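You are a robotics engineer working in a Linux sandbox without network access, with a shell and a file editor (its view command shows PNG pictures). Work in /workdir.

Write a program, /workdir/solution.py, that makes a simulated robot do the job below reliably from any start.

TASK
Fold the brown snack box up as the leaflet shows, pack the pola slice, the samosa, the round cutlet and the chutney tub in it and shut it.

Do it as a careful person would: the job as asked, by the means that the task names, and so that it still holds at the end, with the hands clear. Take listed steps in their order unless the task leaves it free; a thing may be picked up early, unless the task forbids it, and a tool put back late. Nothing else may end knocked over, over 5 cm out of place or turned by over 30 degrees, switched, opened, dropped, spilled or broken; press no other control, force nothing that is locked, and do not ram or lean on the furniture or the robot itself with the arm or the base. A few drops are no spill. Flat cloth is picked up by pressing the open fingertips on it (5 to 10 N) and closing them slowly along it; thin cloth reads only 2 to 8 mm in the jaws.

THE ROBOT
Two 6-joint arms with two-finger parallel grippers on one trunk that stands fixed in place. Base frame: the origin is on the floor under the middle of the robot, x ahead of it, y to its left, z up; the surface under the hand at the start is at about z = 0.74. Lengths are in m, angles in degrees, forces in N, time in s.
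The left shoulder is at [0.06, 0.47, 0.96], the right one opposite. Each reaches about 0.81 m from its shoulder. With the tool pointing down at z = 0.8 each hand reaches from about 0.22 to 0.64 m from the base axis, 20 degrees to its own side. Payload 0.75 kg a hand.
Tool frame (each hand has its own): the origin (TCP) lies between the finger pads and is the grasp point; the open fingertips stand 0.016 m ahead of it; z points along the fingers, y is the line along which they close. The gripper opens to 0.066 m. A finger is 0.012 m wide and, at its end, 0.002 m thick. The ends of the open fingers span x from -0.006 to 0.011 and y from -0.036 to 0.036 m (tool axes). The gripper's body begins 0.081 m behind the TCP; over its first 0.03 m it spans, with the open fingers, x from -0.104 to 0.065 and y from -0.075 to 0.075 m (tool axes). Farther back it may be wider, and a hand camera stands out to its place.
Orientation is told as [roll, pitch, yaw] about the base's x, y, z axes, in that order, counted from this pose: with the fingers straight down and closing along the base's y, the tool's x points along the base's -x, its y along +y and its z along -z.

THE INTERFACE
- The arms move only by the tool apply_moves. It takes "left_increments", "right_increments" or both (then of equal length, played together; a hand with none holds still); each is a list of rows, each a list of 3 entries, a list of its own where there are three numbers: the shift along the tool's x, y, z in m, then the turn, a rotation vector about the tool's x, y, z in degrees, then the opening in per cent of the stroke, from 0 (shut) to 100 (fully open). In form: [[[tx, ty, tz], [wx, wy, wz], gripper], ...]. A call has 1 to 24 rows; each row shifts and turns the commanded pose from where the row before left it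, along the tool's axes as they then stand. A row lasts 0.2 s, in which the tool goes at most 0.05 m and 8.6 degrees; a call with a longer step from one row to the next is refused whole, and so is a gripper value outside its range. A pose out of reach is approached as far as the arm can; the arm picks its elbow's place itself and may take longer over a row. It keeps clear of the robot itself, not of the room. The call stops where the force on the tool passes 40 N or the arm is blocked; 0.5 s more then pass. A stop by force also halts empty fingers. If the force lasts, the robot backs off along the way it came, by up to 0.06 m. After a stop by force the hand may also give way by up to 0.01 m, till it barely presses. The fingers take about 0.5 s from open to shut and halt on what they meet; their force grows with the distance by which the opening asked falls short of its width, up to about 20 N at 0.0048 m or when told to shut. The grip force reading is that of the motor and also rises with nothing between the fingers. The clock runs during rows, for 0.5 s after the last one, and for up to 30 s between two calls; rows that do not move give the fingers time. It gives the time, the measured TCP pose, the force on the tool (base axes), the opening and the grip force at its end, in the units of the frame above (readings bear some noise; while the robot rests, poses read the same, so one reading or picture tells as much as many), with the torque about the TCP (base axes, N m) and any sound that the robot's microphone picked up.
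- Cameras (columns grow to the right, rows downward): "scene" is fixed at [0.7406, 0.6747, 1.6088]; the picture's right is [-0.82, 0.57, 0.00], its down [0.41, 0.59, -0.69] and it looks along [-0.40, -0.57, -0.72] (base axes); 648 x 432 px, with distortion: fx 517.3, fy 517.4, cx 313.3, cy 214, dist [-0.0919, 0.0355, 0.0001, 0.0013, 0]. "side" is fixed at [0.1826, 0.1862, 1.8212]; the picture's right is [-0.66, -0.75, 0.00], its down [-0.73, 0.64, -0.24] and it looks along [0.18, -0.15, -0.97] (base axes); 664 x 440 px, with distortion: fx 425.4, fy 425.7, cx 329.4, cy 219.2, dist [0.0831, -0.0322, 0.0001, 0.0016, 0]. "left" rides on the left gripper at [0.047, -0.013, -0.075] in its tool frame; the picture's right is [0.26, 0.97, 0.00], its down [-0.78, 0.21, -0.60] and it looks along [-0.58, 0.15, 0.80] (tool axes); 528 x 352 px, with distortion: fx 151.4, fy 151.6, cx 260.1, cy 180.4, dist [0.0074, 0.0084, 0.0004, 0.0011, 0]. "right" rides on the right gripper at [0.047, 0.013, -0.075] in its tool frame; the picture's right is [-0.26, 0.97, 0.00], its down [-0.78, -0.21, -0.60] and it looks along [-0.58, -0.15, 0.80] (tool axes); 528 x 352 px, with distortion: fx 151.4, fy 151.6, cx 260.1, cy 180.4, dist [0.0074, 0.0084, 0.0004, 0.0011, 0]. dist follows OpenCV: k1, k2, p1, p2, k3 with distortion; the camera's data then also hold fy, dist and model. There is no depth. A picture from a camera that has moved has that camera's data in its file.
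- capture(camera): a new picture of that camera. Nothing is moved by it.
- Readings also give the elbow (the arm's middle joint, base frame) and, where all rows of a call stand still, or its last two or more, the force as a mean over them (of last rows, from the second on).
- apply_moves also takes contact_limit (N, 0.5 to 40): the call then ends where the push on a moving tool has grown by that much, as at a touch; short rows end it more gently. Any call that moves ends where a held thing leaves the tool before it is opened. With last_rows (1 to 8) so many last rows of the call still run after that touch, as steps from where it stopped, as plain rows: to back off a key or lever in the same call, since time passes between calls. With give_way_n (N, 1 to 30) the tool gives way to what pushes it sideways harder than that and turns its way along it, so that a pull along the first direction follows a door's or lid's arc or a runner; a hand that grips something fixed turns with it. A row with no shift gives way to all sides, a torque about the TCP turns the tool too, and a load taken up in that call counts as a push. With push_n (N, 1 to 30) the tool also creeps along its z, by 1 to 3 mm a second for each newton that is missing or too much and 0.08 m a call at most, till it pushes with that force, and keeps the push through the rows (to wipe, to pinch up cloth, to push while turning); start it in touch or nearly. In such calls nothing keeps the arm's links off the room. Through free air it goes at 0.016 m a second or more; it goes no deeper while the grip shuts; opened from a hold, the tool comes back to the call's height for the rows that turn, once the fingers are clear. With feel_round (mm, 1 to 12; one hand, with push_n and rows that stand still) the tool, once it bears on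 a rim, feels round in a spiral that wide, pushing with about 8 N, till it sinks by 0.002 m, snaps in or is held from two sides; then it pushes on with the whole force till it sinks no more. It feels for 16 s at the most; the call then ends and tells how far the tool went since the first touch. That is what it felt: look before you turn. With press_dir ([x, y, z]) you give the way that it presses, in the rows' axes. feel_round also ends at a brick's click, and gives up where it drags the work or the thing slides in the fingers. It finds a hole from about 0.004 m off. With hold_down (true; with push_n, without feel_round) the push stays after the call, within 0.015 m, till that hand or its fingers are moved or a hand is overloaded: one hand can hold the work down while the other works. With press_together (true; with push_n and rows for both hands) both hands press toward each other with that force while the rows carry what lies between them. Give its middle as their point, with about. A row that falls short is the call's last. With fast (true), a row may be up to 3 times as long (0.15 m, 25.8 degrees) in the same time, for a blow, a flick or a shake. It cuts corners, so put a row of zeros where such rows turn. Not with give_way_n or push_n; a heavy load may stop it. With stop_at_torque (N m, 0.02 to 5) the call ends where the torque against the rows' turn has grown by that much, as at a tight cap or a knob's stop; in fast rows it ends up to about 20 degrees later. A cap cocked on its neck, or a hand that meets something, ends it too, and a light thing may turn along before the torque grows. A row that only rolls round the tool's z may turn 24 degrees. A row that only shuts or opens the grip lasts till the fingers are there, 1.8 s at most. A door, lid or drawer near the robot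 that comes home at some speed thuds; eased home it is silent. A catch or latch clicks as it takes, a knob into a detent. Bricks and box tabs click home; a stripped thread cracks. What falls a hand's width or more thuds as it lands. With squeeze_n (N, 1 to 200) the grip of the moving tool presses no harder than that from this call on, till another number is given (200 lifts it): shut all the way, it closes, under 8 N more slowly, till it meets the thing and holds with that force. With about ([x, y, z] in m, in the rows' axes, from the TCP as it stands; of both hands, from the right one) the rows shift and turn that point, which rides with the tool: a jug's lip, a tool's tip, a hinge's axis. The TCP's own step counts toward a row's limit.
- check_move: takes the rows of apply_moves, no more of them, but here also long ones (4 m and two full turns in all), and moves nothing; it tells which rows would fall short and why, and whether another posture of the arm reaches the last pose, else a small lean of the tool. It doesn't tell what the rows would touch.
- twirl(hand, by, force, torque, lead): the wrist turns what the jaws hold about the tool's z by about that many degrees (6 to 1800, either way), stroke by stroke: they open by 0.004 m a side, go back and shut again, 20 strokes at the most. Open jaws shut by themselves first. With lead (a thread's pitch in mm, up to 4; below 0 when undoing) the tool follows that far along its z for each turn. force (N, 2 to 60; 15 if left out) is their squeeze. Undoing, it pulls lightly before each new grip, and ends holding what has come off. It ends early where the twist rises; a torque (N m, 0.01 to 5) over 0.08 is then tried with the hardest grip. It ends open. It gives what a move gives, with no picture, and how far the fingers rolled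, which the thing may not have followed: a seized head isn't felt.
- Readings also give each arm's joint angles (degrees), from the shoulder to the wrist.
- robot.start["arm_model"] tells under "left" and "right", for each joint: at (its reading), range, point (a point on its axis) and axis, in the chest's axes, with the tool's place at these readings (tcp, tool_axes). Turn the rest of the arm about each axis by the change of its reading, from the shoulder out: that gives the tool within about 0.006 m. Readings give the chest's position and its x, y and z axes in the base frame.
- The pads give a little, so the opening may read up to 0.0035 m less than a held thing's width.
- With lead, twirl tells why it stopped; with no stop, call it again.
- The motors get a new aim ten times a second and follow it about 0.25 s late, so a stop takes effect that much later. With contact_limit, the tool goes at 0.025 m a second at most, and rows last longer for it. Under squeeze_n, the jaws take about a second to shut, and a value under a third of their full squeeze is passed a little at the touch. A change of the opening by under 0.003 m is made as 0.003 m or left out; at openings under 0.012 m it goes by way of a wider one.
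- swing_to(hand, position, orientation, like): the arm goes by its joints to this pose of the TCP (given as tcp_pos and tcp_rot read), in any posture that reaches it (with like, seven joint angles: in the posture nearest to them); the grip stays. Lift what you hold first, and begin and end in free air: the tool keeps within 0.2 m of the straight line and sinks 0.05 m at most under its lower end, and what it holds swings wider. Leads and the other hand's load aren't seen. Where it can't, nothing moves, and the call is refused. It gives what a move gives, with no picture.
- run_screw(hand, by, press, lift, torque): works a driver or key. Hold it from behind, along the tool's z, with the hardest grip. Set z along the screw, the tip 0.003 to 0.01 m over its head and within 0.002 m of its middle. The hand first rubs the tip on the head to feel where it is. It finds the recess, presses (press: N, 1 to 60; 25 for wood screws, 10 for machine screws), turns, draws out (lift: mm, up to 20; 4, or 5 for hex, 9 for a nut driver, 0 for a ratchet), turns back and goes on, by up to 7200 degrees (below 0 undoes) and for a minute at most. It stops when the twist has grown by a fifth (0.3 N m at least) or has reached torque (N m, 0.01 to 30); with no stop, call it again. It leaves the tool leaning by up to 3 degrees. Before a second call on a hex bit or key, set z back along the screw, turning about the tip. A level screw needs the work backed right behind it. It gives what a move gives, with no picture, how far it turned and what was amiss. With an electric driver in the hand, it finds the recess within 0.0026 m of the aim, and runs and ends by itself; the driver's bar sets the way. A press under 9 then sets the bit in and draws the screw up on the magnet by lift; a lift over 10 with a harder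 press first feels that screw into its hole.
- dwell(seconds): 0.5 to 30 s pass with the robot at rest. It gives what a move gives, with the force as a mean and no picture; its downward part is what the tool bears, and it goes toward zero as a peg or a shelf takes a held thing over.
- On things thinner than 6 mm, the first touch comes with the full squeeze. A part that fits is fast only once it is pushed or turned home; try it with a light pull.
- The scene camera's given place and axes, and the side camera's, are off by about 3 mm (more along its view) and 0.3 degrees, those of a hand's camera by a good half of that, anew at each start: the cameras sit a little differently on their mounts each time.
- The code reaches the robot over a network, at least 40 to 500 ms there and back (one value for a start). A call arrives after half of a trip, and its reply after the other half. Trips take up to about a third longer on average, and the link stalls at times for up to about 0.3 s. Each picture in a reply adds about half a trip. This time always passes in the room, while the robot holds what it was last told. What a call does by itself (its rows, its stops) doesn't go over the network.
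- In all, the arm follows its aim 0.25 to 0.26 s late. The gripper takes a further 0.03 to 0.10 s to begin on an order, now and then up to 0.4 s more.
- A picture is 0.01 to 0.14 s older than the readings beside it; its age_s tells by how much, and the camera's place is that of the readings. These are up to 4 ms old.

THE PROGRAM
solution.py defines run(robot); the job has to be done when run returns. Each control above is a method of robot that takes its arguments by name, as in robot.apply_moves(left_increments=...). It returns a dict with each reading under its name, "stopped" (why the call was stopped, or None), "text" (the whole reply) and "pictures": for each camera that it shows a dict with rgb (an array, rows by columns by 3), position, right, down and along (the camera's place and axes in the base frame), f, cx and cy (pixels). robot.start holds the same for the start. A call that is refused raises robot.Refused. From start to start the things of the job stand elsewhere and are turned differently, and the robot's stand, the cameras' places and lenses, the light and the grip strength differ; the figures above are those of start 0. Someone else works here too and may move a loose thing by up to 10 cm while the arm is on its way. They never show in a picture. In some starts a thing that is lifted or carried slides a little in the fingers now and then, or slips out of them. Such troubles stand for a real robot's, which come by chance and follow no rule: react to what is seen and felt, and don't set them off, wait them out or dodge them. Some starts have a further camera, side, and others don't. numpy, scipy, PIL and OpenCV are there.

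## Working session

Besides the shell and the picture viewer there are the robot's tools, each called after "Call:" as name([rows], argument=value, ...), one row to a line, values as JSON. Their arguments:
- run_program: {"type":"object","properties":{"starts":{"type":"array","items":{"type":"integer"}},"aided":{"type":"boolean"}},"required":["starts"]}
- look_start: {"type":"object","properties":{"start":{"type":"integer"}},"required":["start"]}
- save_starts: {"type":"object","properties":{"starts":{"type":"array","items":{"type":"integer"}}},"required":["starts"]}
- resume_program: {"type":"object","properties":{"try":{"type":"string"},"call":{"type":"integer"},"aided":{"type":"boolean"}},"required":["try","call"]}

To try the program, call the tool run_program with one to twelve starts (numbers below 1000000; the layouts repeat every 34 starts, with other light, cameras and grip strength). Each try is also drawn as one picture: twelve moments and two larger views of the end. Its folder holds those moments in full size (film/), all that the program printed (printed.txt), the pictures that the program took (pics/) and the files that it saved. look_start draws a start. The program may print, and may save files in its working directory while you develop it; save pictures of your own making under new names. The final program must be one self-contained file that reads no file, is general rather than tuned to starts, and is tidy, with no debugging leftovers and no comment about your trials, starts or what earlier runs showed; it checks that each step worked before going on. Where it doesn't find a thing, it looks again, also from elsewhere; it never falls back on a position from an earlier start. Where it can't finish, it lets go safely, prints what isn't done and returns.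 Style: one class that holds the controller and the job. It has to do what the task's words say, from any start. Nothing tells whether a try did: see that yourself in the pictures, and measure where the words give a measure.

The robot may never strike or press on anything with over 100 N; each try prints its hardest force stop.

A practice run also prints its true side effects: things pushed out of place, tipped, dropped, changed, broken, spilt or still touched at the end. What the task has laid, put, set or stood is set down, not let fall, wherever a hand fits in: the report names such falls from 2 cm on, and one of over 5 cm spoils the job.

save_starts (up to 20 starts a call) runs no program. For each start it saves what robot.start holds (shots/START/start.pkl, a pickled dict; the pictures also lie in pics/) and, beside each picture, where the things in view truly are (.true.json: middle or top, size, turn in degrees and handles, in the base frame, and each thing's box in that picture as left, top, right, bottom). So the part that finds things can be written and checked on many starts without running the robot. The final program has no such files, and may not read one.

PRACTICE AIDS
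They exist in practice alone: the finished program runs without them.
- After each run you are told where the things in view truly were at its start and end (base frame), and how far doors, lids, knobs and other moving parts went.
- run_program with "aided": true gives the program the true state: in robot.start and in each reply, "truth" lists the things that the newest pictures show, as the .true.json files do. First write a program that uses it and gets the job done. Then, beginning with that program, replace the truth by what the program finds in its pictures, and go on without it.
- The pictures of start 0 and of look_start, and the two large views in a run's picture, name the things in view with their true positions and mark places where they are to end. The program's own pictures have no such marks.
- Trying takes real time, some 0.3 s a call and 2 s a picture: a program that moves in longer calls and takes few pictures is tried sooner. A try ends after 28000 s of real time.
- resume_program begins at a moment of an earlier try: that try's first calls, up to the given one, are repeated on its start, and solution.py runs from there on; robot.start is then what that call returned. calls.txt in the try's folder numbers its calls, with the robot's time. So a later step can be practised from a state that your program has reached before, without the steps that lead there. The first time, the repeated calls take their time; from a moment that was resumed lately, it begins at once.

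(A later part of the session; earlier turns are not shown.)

```bash
cd /workdir && cat src/c_arm.py src/d_control.py
```

```text
# ---------------------------------------------------------------- arms

HANDS = ('left', 'right')
JOINTS = [0, 1, 3, 4, 5, 6]
STIFFNESS = np.array([60.0, 280, 220, 42, 100, 10])             # N m per radian
LAG = np.radians([0.22, 0.72, 0.45, 0.2, 0.2, 0.36])            # by which friction keeps a joint behind
PLATFORM = (0.195, 0.88)                                        # front edge and top of the robot's stand
ARM_DOUBT = np.r_[[0.02, 0.02, 0.02, 0.04, 0.04, 0.04], [0.004] * 3, [0.012] * 3, [0.0018] * 3, [0.003] * 3]


def make_arm(start, hand):
    """An arm's model, and its state: what was commanded, aimed at and read."""
    model, chest = start['arm_model'][hand], np.array(start['chest position'])
    u, _, v = np.linalg.svd(np.array(model['tool_axes']).T)
    position, R = np.array(start[hand + '_tcp_pos']), from_rpy(start[hand + '_tcp_rot'])
    camera, axes = camera_pose(start['pictures'][hand])
    return SimpleNamespace(
        at=np.radians(model['at'])[JOINTS], limits=np.radians(model['range'])[JOINTS],
        points=np.array(model['point'])[JOINTS] + chest, axes=unit(np.array(model['axis'])[JOINTS]),
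        tcp=np.array(model['tcp']) + chest, R=u @ v, mount=(R.T @ (camera - position), axes @ R),
        error=np.zeros(len(ARM_DOUBT)), command=(position, R), q=np.radians(start[hand + '_joint angles'])[JOINTS],
        aim=None, adrift=True, heading=np.zeros(6), trim=np.zeros(6), load=np.zeros(6), opening=STROKE,
        laden=False)


def forward(arm, q):
    """Tool position and rotation, Jacobian and joint places of the arm as its motors tell it."""
    R, t, axes, points = np.eye(3), np.zeros(3), [], []
    for axis, point, step in zip(arm.axes, arm.points, spin(arm.axes * (q - arm.at)[:, None])):
        axes.append(R @ axis)
        points.append(R @ point + t)
        R, t = R @ step, t + R @ (point - step @ point)
    p, axes, points = R @ arm.tcp + t, np.array(axes), np.array(points)
    return p, R @ arm.R, np.vstack([np.cross(axes, p - points).T, axes.T]), points


def inverse(arm, p, R, q):
    """Joint angles near q for a pose as the motors tell it, and by how much they miss it."""
    for _ in range(40):
        here, facing, J, _ = forward(arm, q)
        miss = np.r_[p - here, 0.2 * rotvec(R @ facing.T)]
        if np.linalg.norm(miss) < 2e-5:
            break
        J[3:] *= 0.2
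        step = J.T @ np.linalg.solve(J @ J.T + 1e-5 * np.eye(6), miss)
        q = np.clip(q + step * min(1, 0.4 / abs(step).max()), *arm.limits.T)
    return q, np.linalg.norm(miss)


def true_pose(arm, q):
    """Where the tool really is at these joint readings."""
    p, R, _, _ = forward(arm, q + arm.error[:6])
    lean = spin(arm.error[9:12])
    return arm.points[1] + arm.error[6:9] + lean @ (p - arm.points[1]), lean @ R


def joints_for(arm, p, R, q):
    """The joint readings near q at which the tool really is at this pose, and by how much they miss it."""
    lean = spin(arm.error[9:12])
    q, miss = inverse(arm, arm.points[1] + lean.T @ (p - arm.points[1] - arm.error[6:9]), lean.T @ R, q + arm.error[:6])
    return q - arm.error[:6], miss


def allowed(arm, q, p, R, bend):
    """Whether the joints are within their ranges, the elbow is bent and the hand is clear of stand and table."""
    margin = np.degrees(np.minimum(q - arm.limits[:, 0], arm.limits[:, 1] - q))
    hand = p + HAND @ R.T
    return (margin.min() > 5 and np.degrees(q[2]) > bend and abs(q[3]) < 2 and hand[:, 2].min() > TABLE + 0.02
            and not ((hand[:, 0] < PLATFORM[0]) & (hand[:, 2] < PLATFORM[1])).any())


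def posture(arm, p, R, bend=22):
    """Joint readings for a pose with the elbow up, or None where it is out of reach or meets the robot."""
    wrist = p - 0.2 * R[:, 2] - arm.points[1]
    seed = np.array([arm.axes[0, 2] * np.arctan2(wrist[1], wrist[0]), 0.5, 1.2, 0, 1.5, 0])
    _, facing, J, _ = forward(arm, seed)
    seed[5] = np.arctan2(np.cross(facing[:, 1], R[:, 1]) @ J[3:, 5], facing[:, 1] @ R[:, 1])
    q, miss = joints_for(arm, p, R, seed)
    return q if miss < 0.001 and allowed(arm, q, p, R, bend) else None


def track(arm, poses, bend=22):
    """Joint readings along straight lines through poses, or None where the arm cannot follow them."""
    joints = [posture(arm, poses[0]['p'], poses[0]['R'], bend)]
    if joints[0] is None:
        return None
    for first, second in zip(poses, poses[1:]):
        shift, twist = second['p'] - first['p'], rotvec(second['R'] @ first['R'].T)
        count = int(max(np.linalg.norm(shift) / 0.05, np.linalg.norm(twist) / 0.16)) + 1
        for t in np.arange(1, count + 1) / count:
            p, R = first['p'] + t * shift, spin(t * twist) @ first['R']
            q, miss = joints_for(arm, p, R, joints[-1])
            if miss > 0.001 or abs(q - joints[-1]).max() > 0.7 or not allowed(arm, q, p, R, bend):
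                return None
            joints.append(q)
    return np.array(joints)


def give(arm, q, load):
    """How far the joints yield to their own weight and to a force and torque that the tool exerts."""
    _, R, J, points = forward(arm, q)
    centres = np.array([(points[1] + points[2]) / 2, (points[2] + points[3]) / 2, points[4],
                        points[4] + R @ [-0.02, 0, 0.11]])
    weights = np.outer([0.45, 0.4, 0.25, 0.42], -9.8 * Z)
    sag = [np.cross(centres[first:] - points[j], weights[first:]).sum(0) @ J[3:, j]
           for j, first in enumerate((0, 0, 1, 2, 3, 3))]
    return (sag - J.T @ load) / STIFFNESS


def cross_matrix(v):
    return np.cross(np.eye(3), v)


# ---------------------------------------------------------------- the job

OTHER = dict(left='right', right='left')
PARKED = dict(left=np.array([0.3, 0.6, 1.0]), right=np.array([0.3, -0.45, 1.0]))
SET = 0.575             # the share of a fold that a crease keeps
LOCKED = dict({name: 89.6 for name in CREASES if 'side' in name or 'front' in name}, top=78.5, inner=100.5)
LID_FOLDS = ([dict(back=back, lid=-2) for back in range(20, 50, 3)] + [dict(back=87, lid=lid) for lid in range(45, 94, 3)]
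             + [dict(back=back, lid=lid) for back in range(40, 85, 5) for lid in range(5, 65, 5)])
SPOTS = [(0.039, 0.041), (0.028, 0.03), (-0.041, 0.041), (0.041, -0.04), (-0.04, -0.04), (-0.05, 0.03), (0.03, -0.05),
         (-0.05, -0.05), (0, 0.045), (0.045, 0), (0, -0.045), (-0.045, 0), (0, 0)]

# For each stage: the least x of the box's middle, how far that must be from the table's edge, and points of
# the box with the hand that works there and how far from its shoulder they may be.
STAGES = {
    'sides': (0.39, 0.105, [('left', 0.0965, -0.145, 0.585)]),
    'front': (0.38, 0.06, [('right', 0, -0.1, 0.58), ('left', 0, 0.04, 0.58)]),
    'lid': (0.385, 0.1, [('left', 0.11, 0.25, 0.54), ('right', 0, -0.01, 0.68)]),
    'packing': (0.375, 0.06, [('right', 0.04, 0.04, 0.665), ('left', 0, 0.02, 0.6)]),
}


class Failure(Exception):
    """A step that could not be done."""


class BoxPacker:
    PARTS = dict(left=slice(BOX_SIZE, BOX_SIZE + 18), right=slice(BOX_SIZE + 18, BOX_SIZE + 36),
                 scene=slice(BOX_SIZE + 36, BOX_SIZE + 42), side=slice(BOX_SIZE + 42, BOX_SIZE + 48))

    def __init__(self, robot):
        self.robot = robot
        self.arms = {hand: make_arm(robot.start, hand) for hand in HANDS}
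        self.fixed = {name: np.zeros(6) for name in ('scene', 'side') if name in robot.start['pictures']}
        self.doubt = np.diag(np.r_[np.zeros(BOX_SIZE), ARM_DOUBT, ARM_DOUBT, ([0.004] * 3 + [0.005] * 3) * 2] ** 2)
        self.box = self.table_edge = self.room = None
        self.unsure = {}            # crease -> the folds that it may have by now
        self.packed = {}            # food -> its outline in the box's frame
        self.clicks = 0
        self.note(robot.start)
        for arm in self.arms.values():
            arm.aim = arm.q

    # ------------------------------------------------------------ moving

    def note(self, reply):
        self.reading = reply
        self.clicks += sum(line.count('click') for line in reply['text'].splitlines() if line.startswith('heard'))
        for hand, arm in self.arms.items():
            arm.q, _ = inverse(arm, np.array(reply[hand + '_tcp_pos']), from_rpy(reply[hand + '_tcp_rot']),
                               np.radians(reply[hand + '_joint angles'])[JOINTS])

    def pose(self, hand):
        """Where the tool is."""
        return true_pose(self.arms[hand], self.arms[hand].q)

    def aimed(self, hand):
        """Where the tool was last sent."""
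        return true_pose(self.arms[hand], self.arms[hand].aim)

    def sync(self, hand):
        """Make the robot's commanded pose known again; the hand must be in free air."""
        arm = self.arms[hand]
        p, R, _, _ = forward(arm, arm.q - give(arm, arm.q, np.zeros(6)))
        angles = Rotation.from_matrix(R @ DOWN).as_euler('xyz', degrees=True)
        self.note(self.robot.swing_to(hand=hand, position=p.tolist(), orientation=angles.tolist(),
                                      like=self.reading[hand + '_joint angles']))
        arm.command, arm.aim, arm.heading, arm.trim, arm.load = (p, R), arm.q, np.zeros(6), np.zeros(6), np.zeros(6)
        arm.adrift = False

    def rows_to(self, hand, q, opening, load):
        """Rows that bring the joints to q, with their friction and their give made up for."""
        arm = self.arms[hand]
        arm.heading = np.clip(arm.heading + (q - arm.aim) / np.radians(0.06), -1, 1)
        arm.aim, arm.opening, arm.load = q, opening, load
        p, R, _, _ = forward(arm, q - give(arm, q, load) + LAG * arm.heading + arm.trim)
        here, facing = arm.command
        twist = rotvec(facing.T @ R)
        count = int(max(np.linalg.norm(p - here) / 0.048, np.degrees(np.linalg.norm(twist)) / 8.4)) + 1
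        arm.command = p, R
        return [[((facing @ spin(twist * i / count)).T @ (p - here) / count).tolist(),
                 np.degrees(twist / count).tolist(), float(np.clip(100 * opening / STROKE, 0, 100))]
                for i in range(count)]

    def play(self, hand, rows, **options):
        for first in range(0, len(rows), 24):
            self.note(self.robot.apply_moves(**{hand + '_increments': rows[first:first + 24]}, **options))
            if self.reading['stopped'] or 'out of reach' in self.reading['text']:
                self.drop_commands()
                raise Failure(f'the {hand} arm was stopped')

    def drop_commands(self):
        """After a stop the robot goes on from where the tools are."""
        for hand, arm in self.arms.items():
            arm.command, arm.adrift, arm.opening = forward(arm, arm.q)[:2], True, self.reading[hand + '_opening']
            arm.aim, arm.heading, arm.trim, arm.load = arm.q, np.zeros(6), np.zeros(6), np.zeros(6)

    def path_rows(self, hand, stops, speed=0.15, rate=35):
        """Rows along straight lines through stops: dicts of p, R, opening and load, each kept if left out."""
        arm, rows = self.arms[hand], []
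        before = dict(vars(arm))
        for stop in stops:
            (here, facing), load = self.aimed(hand), arm.load
            p, R = stop.get('p', here), stop.get('R', facing)
            twist = rotvec(R @ facing.T)
            count = int(max(np.linalg.norm(p - here) / speed, np.degrees(np.linalg.norm(twist)) / rate) / 0.2) + 1
            count = max(count, stop.get('rows', 1))
            for t in np.arange(1, count + 1) / count:
                q, miss = joints_for(arm, here + t * (p - here), spin(t * twist) @ facing, arm.aim)
                if miss > 0.004:
                    vars(arm).update(before)
                    raise Failure(f'the {hand} arm cannot reach {np.round(p, 3)}')
                rows += self.rows_to(hand, q, stop.get('opening', arm.opening),
                                     load + t * (stop.get('load', load) - load))
        return rows

    def follow(self, hand, stops, speed=0.15, rate=35, **options):
        self.play(hand, self.path_rows(hand, stops, speed, rate), **options)

    def headroom(self, p, least):
        """The height at which a tool over p is clear of the card and of all else that lies on the table."""
        if self.box is None:
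            return TABLE + least
        card = card_points(self.box)
        off = np.maximum(np.linalg.norm(card[:, :2] - p[:2], axis=1) - 0.08, 0)
        return max(TABLE + least, (card[:, 2] - off).max() + 0.033)

    def above(self, hand, p, R, least):
        """The point over p that has headroom, drawn toward the shoulder as far as the reach demands."""
        arm = self.arms[hand]
        high = np.r_[p[:2], max(p[2], self.headroom(p, least))]
        for _ in range(12):
            if high[0] < 0.3 or posture(arm, high, R, 12) is not None:
                break
            high = high + 0.005 * unit((arm.points[1] - high) * [1, 1, 0])
        return high

    def travel(self, hand, p, R, opening=None, least=0.085, level=False):
        """Go to a pose by the joints, over the top of everything; level keeps a load flat."""
        arm = self.arms[hand]
        goal = posture(arm, self.above(hand, p, R, least), R, 8)
        if goal is None:
            raise Failure(f'the {hand} arm cannot reach {np.round(p, 3)}')
        if not self.arms[OTHER[hand]].load.any() and abs(p[1]) < 0.4:
            self.park(OTHER[hand])
        here, facing = self.aimed(hand)
        rows = self.path_rows(hand, [dict(p=self.above(hand, here, facing, least), load=np.zeros(6))])
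        if arm.adrift:
            self.play(hand, rows)
            self.sync(hand)
            rows = []
        start = arm.aim
        count = int(np.degrees(abs(goal - start) / [4.5, 5, 6, 7, 7, 8]).max()) + 1
        for t in np.arange(1, count + 1) / count:
            q = start + t * (goal - start)
            point, axes = true_pose(arm, q)
            point[2] = max(point[2], self.headroom(point, least))
            upright = spin(np.cross(axes @ unit(facing[2] + t * (R[2] - facing[2])), Z)) @ axes
            for wish in [upright] * level + [axes]:
                raised, miss = joints_for(arm, point, wish, q)
                if miss < 0.01:
                    q = raised
                    break
            rows += self.rows_to(hand, q, arm.opening if opening is None else opening, np.zeros(6))
        self.play(hand, rows)
        if np.linalg.norm(self.aimed(hand)[0] - p) > 0.001:
            self.follow(hand, [dict(p=p, R=R)])

    def park(self, hand):
        """Take a hand out of the other one's way and out of the cameras' sight of the box."""
        if np.linalg.norm(self.pose(hand)[0] - PARKED[hand]) > 0.03:
            self.travel(hand, PARKED[hand], DOWN, STROKE, 0.12)

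    def settle(self, hand, within=0.0012, tries=4):
        """In free air, work off what the joints still miss of their aim."""
        arm = self.arms[hand]
        for _ in range(tries):
            miss = arm.aim - arm.q
            if np.linalg.norm(self.pose(hand)[0] - self.aimed(hand)[0]) < within and abs(miss).max() < 0.008:
                break
            off = abs(miss) > np.radians(0.06)
            onward = off & (miss * arm.heading > 0)
            arm.trim = arm.trim + miss * np.where(onward, 1, 0.3 * off)
            arm.heading = np.where(off & ~onward, np.sign(miss), arm.heading)
            self.play(hand, self.rows_to(hand, arm.aim, arm.opening, arm.load))

    def style(self, hand, poses, leans=(0, 10, -10, 20, -20, 30, -30)):
        """The way round and the lean in which the arm goes most easily through poses(flip, lean), or None."""
        arm, costs = self.arms[hand], {}
        for lean in leans:
            if costs and abs(lean) > min(costs.values()):
                break
            for flip in (1, -1):
                path = poses(flip, lean)
                joints = track(arm, path)
                if joints is not None:
                    q = np.degrees(joints)
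                    low = min((pose['p'] + HAND @ pose['R'].T)[:, 2].min() for pose in path) - TABLE
                    costs[flip, lean] = (abs(lean) + 2 * max(0, 35 - q[:, 2].min()) + 2 * max(0, 22 - abs(q[:, 4]).min())
                                         + 500 * max(0, 0.04 - low) + 0.03 * abs(q[0, 5] - np.degrees(arm.aim[5]))
                                         + 0.02 * abs(q[:, 5]).max())
        return min(costs, key=costs.get, default=None)

    def let_go(self, hand, opening, rise=0.03):
        """Ease the grip, stop pressing, open the jaws and draw back along the fingers."""
        eased = min(opening, max(self.reading[hand + '_opening'] + 0.005, 0.012))
        p, R = self.aimed(hand)
        self.follow(hand, [dict(opening=eased, rows=3), dict(load=np.zeros(6)), dict(p=p - 0.004 * R[:, 2]),
                           dict(opening=opening, rows=2), dict(p=p - rise * R[:, 2])], speed=0.08, squeeze_n=200)

    def withdraw(self):
        """Let go of whatever the hands hold or press, and park them."""
        for hand in HANDS:
            for _ in range(3):
                try:
                    if np.linalg.norm(self.pose(hand)[0] - PARKED[hand]) > 0.03:
                        self.let_go(hand, min(STROKE, self.reading[hand + '_opening'] + 0.012), 0.025)
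                        self.arms[hand].laden = False
                        self.park(hand)
                    break
                except (Failure, self.robot.Refused):
                    self.drop_commands()

    # ------------------------------------------------------------ looking

    def view(self, camera, picture=None):
        """A picture from where its camera is believed to be, and how that place follows from the errors."""
        picture = picture or self.robot.capture(camera=camera)['pictures'][camera]
        follows = np.zeros((6, len(self.doubt)))
        if camera in self.fixed:
            view = make_view(picture)
            follows[:, self.PARTS[camera]] = np.eye(6)
            return dict(moved_view(view, view['position'], self.fixed[camera]), follows=follows)
        arm = self.arms[camera]
        view = make_view(picture, arm.mount, self.reading[camera + '_opening'], arm.laden)
        q, _ = inverse(arm, *view['tool'], arm.q)
        p, R = true_pose(arm, q)
        lever = R @ (arm.mount[0] + arm.error[12:15])
        stand, mount = np.eye(6), np.kron(np.eye(2), R)
        stand[:3, 3:], mount[:3, 3:] = -cross_matrix(p - arm.points[1]), cross_matrix(lever) @ R
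        follows[:, self.PARTS[camera]] = np.hstack([forward(arm, q + arm.error[:6])[2], stand, mount])
        return dict(view, position=p + lever, axes=arm.mount[1] @ (R @ spin(arm.error[15:])).T, tool=(p, R),
                    follows=follows)

    def fit(self, views, box, shift, twist, reaches, unsure=()):
        """One fit of the box, from a guess that may be off by shift (m) and twist (degrees)."""
        creases = [3 * (abs(box[name]) > 0.5 and name not in unsure) for name in CREASES]
        loose = np.r_[shift, shift, 0, 0, 0, np.radians([twist] + creases), np.zeros(len(self.doubt) - BOX_SIZE)]
        doubt = self.doubt + np.diag(loose ** 2)
        follows = np.vstack([np.eye(BOX_SIZE, len(doubt))] + [view['follows'] for view in views])
        jitter = np.concatenate([[1e-6] * BOX_SIZE] + [[0.0002] * 3 + [0.0003] * 3 if view['tool'] is None
                                                       else [0.0007] * 3 + [0.003] * 3 for view in views])
        prior = follows @ doubt @ follows.T + np.diag(jitter ** 2)
        state, posterior, support = fit_box(box, views, prior, reaches, unsure)
        gain = np.linalg.solve(prior, follows @ doubt).T
        change = gain @ state
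        found, visible = np.sum(list(support.values()), 0)
        seen = [moved_view(view, pivot(view), motion) for view, motion in zip(views, state[BOX_SIZE:].reshape(-1, 6))]
        return SimpleNamespace(box=moved_box(box, change), change=change, support=support, views=seen, found=found,
                               doubt=doubt - gain @ (prior - posterior) @ gain.T, share=found / max(visible, 60))

    def accept(self, fit):
        self.box, self.doubt = fit.box, (fit.doubt + fit.doubt.T) / 2
        self.doubt[6:BOX_SIZE] = self.doubt[:, 6:BOX_SIZE] = 0
        for hand, arm in self.arms.items():
            arm.error = arm.error + fit.change[self.PARTS[hand]]
        for name in self.fixed:
            self.fixed[name] = self.fixed[name] + fit.change[self.PARTS[name]]

    def look(self, *cameras):
        """Find the box anew and measure the creases that have been worked on; returns how far it had moved."""
        views, before = [self.view(camera) for camera in cameras], self.box
        fit = self.fit(views, before, 0.006, 2, (16, 12, 8, 5, 3, 3), self.unsure)
        if fit.share < 0.7:
            views += [self.view(camera) for camera in self.fixed if camera not in cameras]
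            guesses = [before] + [search_box(some, before, before['p'] - 0.15, before['p'] + 0.15,
                                             yaw_of(before['R']) + np.arange(-40, 41, 4))
                                  for some in (views, views[-len(self.fixed):])]
            fit = max((self.fit(views, guess, 0.012, 4, (20, 16, 12, 8, 5, 3, 3), self.unsure) for guess in guesses),
                      key=lambda fit: fit.share)
        self.check(fit)
        if fit.share < 0.45:
            raise Failure('the box is not to be made out')
        if self.unsure:
            box = dict(fit.box)
            for name in sorted(self.unsure, key=CREASES.index):
                box.update(max(self.unsure[name], key=lambda folds: fold_score(fit.views, dict(box, **folds), name)))
            fit = self.fit(views, box, 0.004, 1.5, (5, 3, 3))
        self.accept(fit)
        self.unsure = {}
        return np.linalg.norm(self.box['p'] - before['p']) + 0.1 * np.linalg.norm(rotvec(self.box['R'] @ before['R'].T))

    def may_be(self, name, low, high, step=3):
        """Have the next look measure a crease between these angles."""
        self.unsure[name] = [{name: angle} for angle in np.arange(low, high + 1, step)]

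    def approach(self, hand, pose, opening=STROKE):
        """Hover at a pose and look from there; what was planned holds only if the box is still about where it was."""
        self.travel(hand, pose['p'], pose['R'], opening)
        if self.look(hand) > 0.025:
            raise Failure('the box has moved')

    def view_from(self, hand, point, height, yaw=0, roll=0):
        """Go over a point to look at it, with the tool leaning and drawn toward the shoulder as far as it must."""
        outward = unit((point - self.arms[hand].points[1]) * [1, 1, 0])
        heading = turn(outward, roll) @ turn(Z, np.degrees(np.arctan2(outward[1], outward[0])) + yaw) @ DOWN
        for lean, short in [(lean, 0) for lean in (0, 10, 20, 30)] + [(35, 0.02 * n) for n in range(12)]:
            R = turn(np.cross(outward, Z), lean) @ heading
            p = point - short * outward - height * R[:, 2]
            p[2] = max(p[2], self.headroom(p, 0.085))
            if posture(self.arms[hand], p, R, 25) is not None:
                break
        self.travel(hand, p, R, STROKE)

    def at(self, *point):
        """A point of the box's frame (m, z from the table) in the base frame."""
        return self.box['p'] + self.box['R'] @ (np.array(point) - CARD / 2 * Z)

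    # ------------------------------------------------------------ the work place

    def survey(self):
        """Find the blank, learn from it how the arms truly stand, and map the table."""
        for hand in HANDS:
            self.sync(hand)
            self.park(hand)
        views = [self.view(camera) for camera in self.fixed]
        self.find_blank(views)
        for hand, middle in (('right', -0.13), ('left', 0.02)):
            for height, yaw, roll in ((0.16, 0, 0), (0.12, -65, 15), (0.12, 60, -15), (0.1, -25, -5)):
                self.view_from(hand, self.at(0, middle, 0), height, yaw, roll)
                picture, doubt = self.robot.capture(camera=hand)['pictures'][hand], self.doubt
                self.accept(self.fit([self.view(hand, picture)], self.box, 0, 0, (25, 25, 25, 16, 16, 12, 8, 5, 3)))
                self.doubt = doubt
                fit = self.fit([self.view(hand, picture)], self.box, 0, 0, (8, 5, 3, 3))
                self.check(fit)
                if fit.share < 0.55:
                    raise Failure('the blank is not to be made out')
                self.accept(fit)
                views += fit.views
        self.table_edge, self.room = map_table(views, self.box)

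    def find_blank(self, views):
        for _ in range(2):
            guess = search_box(views, flat_box(0, 0, 0), (0.2, -0.3), (0.75, 0.5), range(-180, 180, 4))
            fit = self.fit(views, guess, 0.01, 3, (8, 8, 5, 3, 3))
            self.check(fit)
            if fit.share > 0.5:
                return self.accept(fit)
            self.view_from('left', np.array([0.4, 0.15, TABLE]), 0.28)
            views = [self.view(camera) for camera in ('left', *self.fixed)]
        raise Failure('the blank is not to be seen')

    def place_box(self, stage):
        """Slide the box, unless it already lies well, to where the hands reach the points of a stage of the work."""
        nearest, support, reaches = STAGES[stage]
        outline = (card_points(self.box)[::4] - self.box['p']) @ self.box['R']

        def cost(places, yaw):
            points = places[:, None] + outline @ turn(Z, yaw).T
            crowded = 0.02 - self.room(points) - np.minimum(points[..., 2] - TABLE, 0.02) * (points[..., 1] < places[:, 1:2])
            return (10 * np.maximum(crowded.max(1), 0)
                    + 5 * np.maximum(max(nearest, self.table_edge + support) - places[:, 0], 0)
                    + sum(np.maximum(np.linalg.norm((places + turn(Z, yaw) @ [x, y, 0] - self.arms[hand].points[1])[:, :2],
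                                                    axis=1) - most, 0) for hand, x, y, most in reaches))

        for _ in range(3):
            here, yaw = self.box['p'], yaw_of(self.box['R'])
            places = np.array([(x, y, here[2]) for x in np.arange(0.3, 0.56, 0.005) for y in np.arange(-0.06, 0.36, 0.005)])
            costs = cost(places, 0)
            snug = np.max([cost(places + step, 0) for step in (0.006 * X, -0.006 * X, 0.008 * Y, -0.008 * Y)], 0)
            best = np.argmin(costs + 0.3 * snug + 0.01 * np.linalg.norm(places - here, axis=1))
            self.trace('left', f'place {stage} {places[best]} {costs[best]:.3f} now {cost(here[None], yaw)[0]:.3f}')
            if abs(yaw) < 7 and cost(here[None], yaw)[0] < costs[best] + 0.015:
                return
            self.shift_box(places[best])

    def shift_box(self, place):
        """Take a standing wall by its faces and slide the box to another place, square to the table."""
        def grip(share, flip, lean, height=0.022):
            box = dict(self.box, p=self.box['p'] + share * (place - self.box['p']),
                       R=turn(Z, (1 - share) * yaw_of(self.box['R'])))
            crease = crease_frame(box, name, along)
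            out = -0.003 if name == 'front' else min(height, 0.035) / np.tan(np.radians(box[name]))
            return tip_at(in_plane(crease, out, height), jaws_across(crease, 0, flip, lean))

        for hand, name, along in (('left', 'near side', 0), ('left', 'far side', 0), ('left', 'far side', -0.06),
                                  ('left', 'near side', 0.06), ('right', 'front', 0), ('right', 'near side', -0.05)):
            style = self.box[name] > 75 and self.style(hand, lambda *style: [
                grip(0, *style, 0.07), grip(0, *style), grip(0.5, *style), grip(1, *style), grip(1, *style, 0.07)],
                (0, 10, -10, 20, -20))
            if style:
                break
        else:
            raise Failure('no wall of the box is within reach')
        self.approach(hand, grip(0, *style, 0.07), 0.05)
        self.follow(hand, [grip(0, *style, 0.055), grip(0, *style), dict(opening=0, rows=4)], speed=0.08, squeeze_n=12)
        self.trace(hand, f'grip {name} {along} {style}')
        if self.reading[hand + '_opening'] > 0.001:
            self.follow(hand, [grip(share, *style) for share in (0.25, 0.5, 0.75, 1)] + [dict(rows=2)], speed=0.08, rate=15)
            self.box.update(p=place, R=np.eye(3))
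        self.let_go(hand, 0.04, 0.05)
        self.look(hand)
```

```bash
cd /workdir && cat src/e_fold.py src/f_lid.py
```

```text
    # ------------------------------------------------------------ folding flaps that lie on the table

    def bearing(self, hand):
        """How hard the tool reads to press down."""
        return self.reading[hand + '_wrist_force'][2]

    def flap_way(self, name):
        """The place along a crease, the style and the most tilt with which the left hand can rock its flap, or None."""
        back = -np.sign(PANELS[name]['axis'][1]) * (-1 if 'side' in name else 0)
        for most in (42, 37, 32):
            for along in dict.fromkeys((0.0, 0.035 * back, 0.07 * back)):
                crease = crease_frame(self.box, name, along)
                style = crease.hinge[0] > self.table_edge - 0.003 and self.style('left', lambda flip, lean: [
                    tip_at(in_plane(crease, out, up), jaws_across(crease, tilt, flip, lean))
                    for out, up, tilt in ((crease.length - 0.029, 0.06, -3), (crease.length - 0.029, 0, -3),
                                          (0.012, 0.015, most), (-0.003, 0, most))],
                    (0, 10, -10) if along != 0.07 * back else (0, 10, -10, 20, -20, 30, -30))
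                if style:
                    return along, style, most
        return None

    def fold_flap(self, name, stay):
        """Rock and curl a flap until it stays at about this angle."""
        goal = stay / SET
        for _ in range(8):
            way = self.flap_way(name)
            if way is None:
                raise Failure(f'the {name} is out of reach')
            crease = crease_frame(self.box, name, way[0])
            out = max(crease.length * np.cos(np.radians(crease.angle)) - 0.029, -0.012)
            self.approach('left', tip_at(in_plane(crease, out, 0.066), jaws_across(crease, 0, *way[1])))
            angle = crease_frame(self.box, name).angle
            if angle > stay - 4:
                return
            if name == 'top':
                self.unsure[name] = [dict(top=share * total, inner=(1 - share) * total)
                                     for total in np.arange(0, 130, 4) for share in ((0.2,) if angle < 24 else (0.4, 0.6))]
            else:
                self.may_be(name, max(angle - 6, 0), min(angle + 75, 105))
            if angle < 24:
                self.rock(name, *way, goal)
            elif self.curl(name, way[0], goal):
                goal = min(goal + 6, 172)
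        raise Failure(f'the {name} does not stay up')

    def unhook(self, pose, tilt, width):
        """Open the jaws about the fingertip that stands on the card, and lift them off."""
        self.follow('left', [dict(pose(tilt + t * (20 - tilt), width + t * (STROKE - width), 12),
                                  opening=width + t * (STROKE - width)) for t in np.linspace(0, 1, 9)[1:]], squeeze_n=200)
        p, _ = self.aimed('left')
        self.follow('left', [dict(load=np.zeros(6)), dict(p=p + 0.01 * Z), dict(p=p + 0.055 * Z)], speed=0.08)
        self.trace('left', 'off')

    def rock(self, name, along, style, most, goal):
        """With one finger pressing at the crease, shut the other on the flap's edge and rock both inward.

        A low flap is held by its edge and follows; a higher one slides into the jaws."""
        hand, (flip, lean), crease = 'left', style, crease_frame(self.box, name, along)
        edge = (in_plane(crease, crease.length, -CARD / 2, crease.angle) - crease.hinge) @ crease.out
        press, least = (30, edge - 0.012) if crease.angle < 12 else (22, 0)

        def pose(tilt, opening, force, inner=-0.002, outward=0.0):
            point = in_plane(crease, inner, CARD / 2)
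            return pressing(tip_at(point, jaws_across(crease, tilt, flip, lean), -flip * opening / 2),
                            point + outward * crease.out, -force * Z)

        wide = min(STROKE, edge + 0.012)
        start = pose(-3, wide, 0, -0.007)
        self.follow(hand, [dict(start, p=start['p'] + 0.006 * Z, opening=wide)], speed=0.08)
        self.settle(hand)
        self.follow(hand, [start, dict(pose(-3, wide, 7, -0.007, 0.02), rows=2), dict(opening=edge + 0.002, rows=3),
                           dict(load=pose(-3, edge, press - 12, -0.003, 0.006)['load'], rows=2)], speed=0.03)
        force = press + np.clip(press - 12 - self.bearing(hand), -14, 8)
        self.trace(hand, f'touch {along} {style} {most} {force:.0f}')
        self.follow(hand, [dict(load=pose(-3, edge, force, -0.003, 0.006)['load'], rows=2),
                           dict(opening=least, rows=3 if least else 6)], squeeze_n=15)
        self.trace(hand, 'pinch')
        tilt = -3
        for tilts in np.linspace(tilt, most, 13)[1:].reshape(4, 3):
            width = self.reading[hand + '_opening']
            if width < least + 0.003 * (least > 0) or (width < 0.012 and tilt + 88 > goal):
                break
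            force += 0.6 * ((press if least else 16) - self.bearing(hand))
            self.follow(hand, [pose(tilt, width + 0.002, force) for tilt in tilts], rate=30)
            tilt = tilts[-1]
            self.trace(hand, f'rock {tilt:.0f} {force:.0f}')
        self.unhook(pose, tilt, self.reading[hand + '_opening'] + 0.002)

    def curl(self, name, along, goal):
        """With one finger standing well inside a raised flap, lift and push it over with the other.

        Returns whether the jaws could get as far as the goal from the flap's present angle."""
        hand, crease = 'left', crease_frame(self.box, name, along)

        def pose(flip, lean, tilt, opening, force=0.0, grip=0.0):
            return dict(pressing(tip_at(point, jaws_across(crease, tilt, flip, lean), -flip * opening / 2), point,
                                 -force * Z), opening=opening - grip)

        for most in (33, 28, 23, 18):
            inset, way = curl_plan(crease.length, crease.angle, most, goal)
            point = in_plane(crease, -inset, CARD / 2)
            style = self.style(hand, lambda *style: [pose(*style, way[0, 1], STROKE), pose(*style, *way[len(way) // 2, 1:]),
                                                     pose(*style, *way[-1, 1:])])
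            if style:
                break
        else:
            raise Failure(f'the {name} is out of reach')
        start, press = pose(*style, way[0, 1], STROKE), 25 if crease.angle < 40 else 20
        self.travel(hand, start['p'] + 0.006 * Z, start['R'], STROKE, 0.08)
        self.settle(hand)
        self.follow(hand, [start, dict(pose(*style, way[0, 1], STROKE, 16), rows=3)], speed=0.03, squeeze_n=16)
        extra = np.clip(16 - self.bearing(hand), -12, 8)
        self.trace(hand, f'anchor {inset * 1000:.0f} {style} {most} {extra:.0f}')
        self.follow(hand, [dict(pose(*style, way[0, 1], STROKE, press + extra), rows=2)])
        for part in np.array_split(way, min(4, len(way))):
            self.follow(hand, [pose(*style, tilt, width, np.interp(fold, [60, 100], [press, 20]) + extra,
                                    np.interp(fold, [50, 90], [0.004, 0.0025])) for fold, tilt, width in part], rate=25)
            extra -= max(self.bearing(hand) - 28, 0)
            self.trace(hand, f'curl {I(part[-1] * [1, 1, 1000])}')
        self.follow(hand, [dict(rows=14)])
        self.unhook(lambda *where: pose(*style, *where), *way[-1, 1:])
        return way[-1, 0] > goal - 1

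    # ------------------------------------------------------------ ears and front wall

    def fold_ear(self, name, stay):
        goal = stay / SET
        for _ in range(4):
            if self.box[name] > stay - 4:
                return
            self.turn_ear(name, goal)
            goal = min(goal + max(stay - self.box[name], 0) / SET, 172)
        raise Failure(f'the {name} does not stay in')

    def turn_ear(self, name, goal):
        """Take an ear by its faces and turn it about its upright crease to this angle and back."""
        hand, side = 'left', PANELS[name]['parent']

        def grip(fold, flip, lean, depth=0.0, force=0.0):
            crease = crease_frame(dict(self.box, **{side: 87}), name)
            down = -crease.axis * np.sign(crease.axis[2])
            across = turn(crease.axis, fold) @ crease.up
            along = turn(across, lean) @ down
            R = np.array([np.cross(flip * across, along), flip * across, along]).T
            return pressing(tip_at(in_plane(crease, 0.045, 0, fold) + depth * down, R), crease.hinge, force * down)

        style = self.style(hand, lambda *style: [grip(fold, *style) for fold in np.linspace(self.box[name], goal, 5)],
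                           (0, 6, -6, 12, -12))
        if style is None:
            raise Failure(f'the {name} is out of reach')
        self.approach(hand, grip(self.box[name], *style, -0.045), 0.04)
        angle = self.box[name]
        self.may_be(name, angle - 6, 111)
        self.follow(hand, [grip(angle, *style, -0.035), grip(angle, *style), dict(opening=0, rows=4)], speed=0.08,
                    squeeze_n=200)
        self.trace(hand, f'grip {style}')
        if self.reading[hand + '_opening'] > 0.001:
            self.follow(hand, [grip(fold, *style, 0, 4) for fold in np.linspace(angle, goal, 2 + int((goal - angle) / 8))]
                        + [dict(rows=15)], rate=45)
            self.trace(hand, f'ear {goal:.0f}')
            self.follow(hand, [grip(fold, *style, 0, 4) for fold in np.linspace(goal, goal * 0.6, 7)[1:]], rate=45)
        self.let_go(hand, 0.03, 0.05)
        self.follow(hand, [dict(opening=STROKE, rows=3)])
        self.look(hand)

    def hold_down(self, hand, y, force):
        """Press on the base with both fingers, leaning away from the other hand, and stay there."""
        def pose(flip, lean, up=0.0):
            return tip_at(self.at(0, y, CARD + up), jaws_across(crease_frame(self.box, 'near side'), 0, flip, lean))

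        style = next(style for style in ((1, 32), (1, -32), (-1, 32), (-1, -32))
                     if pose(*style)['R'][2, 0] > 0 and (pose(*style)['R'][1, 2] < 0) == (hand == 'left'))
        self.approach(hand, pose(*style, 0.07), 0.04)
        self.follow(hand, [pose(*style, 0.01)], speed=0.1)
        self.follow(hand, [pose(*style), dict(pressing(pose(*style), self.at(0, y, CARD), -force * Z), rows=3)], speed=0.04)
        self.trace(hand, 'hold')

    def lift_off(self, hand):
        p, R = self.aimed(hand)
        self.follow(hand, [dict(load=np.zeros(6), rows=2), dict(p=p - 0.03 * R[:, 2]), dict(p=p - 0.09 * R[:, 2])],
                    speed=0.1)

    def lift_front(self, goal=72, end=112):
        """Take the upright flange by its faces and pull the front wall up with it."""
        def grip(share, flip, lean, out=0.025, force=0.0):
            crease, box = crease_frame(self.box, 'front'), self.box
            wall = box['front'] + share * (goal - box['front'])
            flange = (1 - share) * (box['front'] + box['top'] + box['inner']) + share * end
            point = in_plane(crease, 0.048, 0, wall) + out * turn(crease.axis, flange) @ crease.out
            return pressing(tip_at(point, jaws_across(crease, flange - 90, flip, lean)), point,
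                            force * turn(crease.axis, wall) @ crease.up)

        hand = 'right'
        style = self.style(hand, lambda *style: [grip(0, *style, 0.07), grip(0, *style), grip(1, *style)])
        if style is None:
            raise Failure('the front wall is out of reach')
        self.approach(hand, grip(0, *style, 0.07), 0.045)
        self.may_be('front', 0, 60)
        self.follow(hand, [grip(0, *style, 0.06), grip(0, *style), dict(opening=0, rows=4)], speed=0.08, squeeze_n=200)
        self.trace(hand, f'grip {style}')
        for part in np.array_split(np.linspace(0, 1, 13)[1:], 3):
            self.follow(hand, [grip(t, *style, force=5 - 2 * t) for t in part], speed=0.06)
            self.trace(hand, f'lift {part[-1]:.2f}')
        self.follow(hand, [dict(rows=10), grip(0.75, *style), grip(0.5, *style)], speed=0.06)
        self.trace(hand, 'back')
        self.let_go(hand, STROKE, 0.055)
        self.trace(hand, 'off')
        self.look(hand)

    def roll_front(self):
        """Stand the front wall up with one finger, roll its flange over the ears with the other and click it home."""
        def astride(wall, height, tilt, opening, push, press, flip, lean, off=0.0):
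            """The outer fingertip on the wall at this height, the inner one pressing down."""
            crease = crease_frame(self.box, 'front')
            point = in_plane(crease, height, -CARD / 2, wall) + off * crease.out
            R = jaws_across(crease, tilt, flip, lean)
            pose = tip_at(point, R, flip * opening / 2)
            load = pressing(pose, point, push * turn(crease.axis, wall) @ crease.up)['load']
            return dict(pose, load=load + pressing(pose, point - flip * opening * R[:, 1], -press * Z)['load'],
                        opening=opening, rows=3)

        def first(*style, up=0.0):
            wall = self.box['front']
            pose = astride(wall, 0.034, 0, STROKE, 0, 0, *style, 0.008 + 0.02 * np.cos(np.radians(wall)))
            return dict(pose, p=pose['p'] + up * Z)

        hand = 'right'
        way = [(70, 0.036, 0, STROKE, 2, 0), (91, 0.036, -10, STROKE, 4, 0), (91, 0.038, -30, STROKE, 4, 0),
               (91, 0.038, -30, 0.046, 4, 0), (91, 0.036, -15, 0.042, 4, 2), (91, 0.034, 0, 0.036, 4, 3),
               (91, 0.026, 0, 0.03, 4, 3), (91, 0.018, 0, 0.026, 3, 1), (91, 0.018, 0, 0.016, 3, 2),
               (91, 0.018, 0, 0.011, 2, 3)]
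        style = self.style(hand, lambda *style: [first(*style, up=0.06), first(*style)] + [astride(*stop, *style) for stop in way])
        if style is None:
            raise Failure('the front wall is out of reach')
        self.approach(hand, first(*style, up=0.06))
        self.unsure['front'] = [dict(front=wall, top=top, inner=inner) for wall in range(20, 90, 5)
                                for top, inner in ((45, 45), (55, 55), (65, 45))] + [LOCKED]
        self.follow(hand, [first(*style, up=0.045), first(*style)], speed=0.08)
        self.settle(hand)
        clicks = self.clicks
        for stop in way:
            self.follow(hand, [astride(*stop, *style)], speed=0.05)
            self.trace(hand, f'roll {stop}')
        self.follow(hand, [dict(opening=0, rows=6)], squeeze_n=14)
        self.trace(hand, 'shut')
        for force in (12, 20, 27, 33, 39):
            if self.clicks > clicks or self.bearing(hand) > 30:
                break
            self.follow(hand, [dict(load=np.r_[-force * Z, 0, 0, 0], rows=4)])
            self.trace(hand, f'drag {force}')
        self.follow(hand, [dict(load=np.zeros(6), rows=2)])
        self.let_go(hand, 0.03, 0.075)
        self.trace(hand, 'off')
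        if self.clicks > clicks:
            self.box.update(LOCKED)
        self.look(hand)

    # ------------------------------------------------------------ back wall and lid

    def raise_lid(self, goal=94):
        """Take the near wing by its faces and pull the back wall and the lid up with it."""
        def grip(back, flip, lean, height=0.02, pull=0.0):
            box = dict(self.box, back=back, lid=0)
            point = in_plane(crease_frame(box, 'near wing', -0.01), 0.003, height)
            R = turn(box['R'][:, 0], 0.55 * back + lean) @ jaws_across(
                crease_frame(dict(box, back=0), 'near wing'), 0, flip, 0)
            return pressing(tip_at(point, R), point, pull * panel_frames(box)['lid'][0][:, 1])

        hand, way = 'left', np.linspace(self.box['back'], goal, 13)
        style = self.style(hand, lambda *style: [grip(way[0], *style, 0.065)] + [grip(back, *style) for back in way[::4]],
                           (0, 8, -8))
        if style is None:
            raise Failure('the lid is out of reach')
        self.approach(hand, grip(way[0], *style, 0.065), 0.05)
        self.unsure['back'] = [dict(back=back, lid=-2) for back in np.arange(0, 60, 1.5)]
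        self.follow(hand, [grip(way[0], *style, 0.05), grip(way[0], *style), dict(opening=0, rows=7)], speed=0.08, squeeze_n=7)
        self.trace(hand, f'grip {style}')
        self.follow(hand, [grip(back, *style, pull=1.0) for back in way[1:]] + [dict(rows=14)], speed=0.08)
        self.trace(hand, 'raised')
        self.follow(hand, [grip(back, *style) for back in np.linspace(goal, 42, 7)[1:]], speed=0.08)
        self.let_go(hand, 0.05, 0.055)
        self.trace(hand, 'off')
        self.lift_off('right')
        self.look(hand, 'scene')

    def stop_box(self, hand, name, look):
        """Stand the fingers on the table against the front or back wall, so that the box cannot slide."""
        def pose(flip, lean, off=0.0, up=0.0, force=0.0):
            crease = crease_frame(self.box, name)
            R = turn(crease.axis, -28) @ jaws_across(crease_frame(self.box, 'near side'), lean, flip, 0)
            point = in_plane(crease, 0.0105 + off, up - CARD / 2)
            return pressing(tip_at(point, R), point, -force * Z)

        style = self.style(hand, lambda *style: [pose(*style, 0.015, 0.07), pose(*style)], (0,))
        if style is None:
            raise Failure(f'the {name} wall is out of reach')
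        if look:
            self.approach(hand, pose(*style, 0.015, 0.07), 0.06)
        else:
            self.travel(hand, pose(*style, 0.015, 0.07)['p'], pose(*style)['R'], 0.06)
        self.follow(hand, [pose(*style, 0.012, 0.02)], speed=0.08)
        self.follow(hand, [pose(*style, 0, 0.005)], speed=0.04)
        self.settle(hand)
        self.follow(hand, [pose(*style), dict(pose(*style, force=12), rows=3)], speed=0.04)
        self.trace(hand, 'stop')

    def push_lid(self, goal=68):
        """Push the lid over from behind with the left hand, while the right one keeps the box from sliding."""
        def pose(back, lid, flip, lean, off=0.0, force=0.0):
            R, t = panel_frames(dict(self.box, back=back, lid=lid))['lid']
            tool = turn(self.box['R'][:, 0], -25) @ jaws_across(crease_frame(self.box, 'near side'), lean, flip, 0)
            end = t + R @ [0, 0.345, -CARD / 2]
            behind = np.clip((105 - back - lid) / 40, 0, 1)
            point = ((1 - behind) * (t + R @ [0, 0.25, -CARD / 2 - 0.003])
                     + behind * (end + 0.03 * tool[:, 2] + 0.014 * np.cross(self.box['R'][:, 0], tool[:, 2])))
            point = point + off * self.box['R'][:, 1]
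            return pressing(dict(p=point - tool @ [0.003, 0, 0.016], R=tool), point, force * R[:, 2])

        if self.box['lid'] < 40:
            self.stop_box('right', 'front', True)
        back, lid = self.box['back'], self.box['lid']
        rising = ([(angle, lid) for angle in np.linspace(back, 90, 7)]
                  + [(90, angle) for angle in np.linspace(lid, max(lid, 28), 5)[1:]])
        sinking = [(90, angle) for angle in np.linspace(rising[-1][1], goal, 7)[1:]]
        style = self.style('left', lambda *style: [pose(back, lid, *style, 0.025)]
                           + [pose(*fold, *style) for fold in (rising + sinking)[1::3]], (0,))
        if style is None:
            raise Failure('the lid is out of reach')
        start = pose(back, lid, *style, 0.025)
        self.travel('left', start['p'], start['R'], 0.06)
        self.unsure['back'] = LID_FOLDS
        self.follow('left', [pose(*fold, *style, force=1) for fold in rising], speed=0.06)
        self.trace('left', 'risen')
        if self.arms['right'].load.any():
            self.lift_off('right')
            self.follow('right', [dict(p=self.aimed('right')[0] - 0.1 * self.box['R'][:, 1])])
        self.follow('left', [pose(*fold, *style, force=1) for fold in sinking], speed=0.06)
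        self.trace('left', 'pushed')
        self.box.update(back=90, lid=goal - 4)

    def tuck_in(self):
        """Take the lid over from the left hand, curl its tuck in behind the front wall and press it shut."""
        def astride(total, tuck, flip, lean, off=0.0, push=0.0):
            """One fingertip on the lid near its end and the other on the tuck's outer face."""
            frames = panel_frames(dict(self.box, back=85.5, lid=total - 85.5, tuck=tuck))
            (R, t), (R_tuck, t_tuck), crease = frames['lid'], frames['tuck'], crease_frame(self.box, 'front')
            inner = t + R @ [0, 0.316, -CARD / 2 - off]
            outer = t_tuck + R_tuck @ [0, np.interp(total, [163, 170], [0.368, 0.362]), -CARD / 2 - off]
            span = outer - inner
            tool = jaws_across(crease, np.degrees(np.arctan2(span[2], span @ crease.out)), flip, lean)
            return dict(pressing(tip_at((inner + outer) / 2, tool), outer, 0.7 * (off == 0) * R[:, 2] - push * R[:, 1]),
                        opening=np.linalg.norm(span))

        def press(total, tilt, force, flip, lean):
            R, t = panel_frames(dict(self.box, back=86.5, lid=total - 86.5))['lid']
            point, tool = t + R @ [0, 0.316, -CARD / 2], jaws_across(crease_frame(self.box, 'front'), tilt, flip, lean)
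            return dict(pressing(tip_at(point, tool, -flip * 0.027), point, -force * Z), opening=0.054, rows=3)

        hand, total, tuck = 'right', self.box['back'] + self.box['lid'], self.box['tuck']
        style = self.style(hand, lambda *style: [astride(total, tuck, *style, 0.02), astride(161, 103, *style),
                                                 astride(171, 100, *style), press(180, 0, 0, *style)])
        if style is None:
            raise Failure('the tuck is out of reach')
        over = astride(total, tuck, *style, 0.03)
        self.unsure = {}
        self.may_be('lid', 50, 77, 1.5)
        self.approach(hand, dict(over, p=over['p'] + 0.03 * crease_frame(self.box, 'front').out))
        total, tuck = self.box['back'] + self.box['lid'], self.box['tuck']
        self.unsure['back'] = LID_FOLDS
        self.follow(hand, [astride(total, tuck, *style, 0.012)], speed=0.06)
        self.settle(hand)
        self.follow(hand, [astride(angle, tuck, *style) for angle in np.linspace(total, 158, 4)], speed=0.04)
        self.trace(hand, 'astride')
        p, R = self.aimed('left')
        self.follow('left', [dict(p=p - 0.03 * R[:, 2], load=np.zeros(6)),
                             dict(p=p - 0.03 * R[:, 2] + 0.1 * self.box['R'][:, 1])])
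        self.stop_box('left', 'back', False)
        self.follow(hand, [astride(158 + 3 * t, tuck + t * (104 - tuck), *style, push=3 * t)
                           for t in np.linspace(0, 1, 7)[1:]] + [dict(rows=2)], speed=0.03, rate=20)
        self.trace(hand, 'tuck')
        for total in (165, 168, 171):
            self.follow(hand, [astride(total, 104 - 0.5 * (total - 161), *style, push=3)], speed=0.03)
            self.trace(hand, f'down {total}')
        for stop in ((172, -25, 1), (174, -10, 2), (178, 0, 3), (181, 0, 4)):
            self.follow(hand, [press(*stop, *style)], speed=0.03)
            self.trace(hand, f'press {stop}')
        self.follow(hand, [dict(rows=10)])
        self.lift_off('left')
        self.lift_off(hand)
        self.box.update(back=87, lid=93, tuck=87)
```

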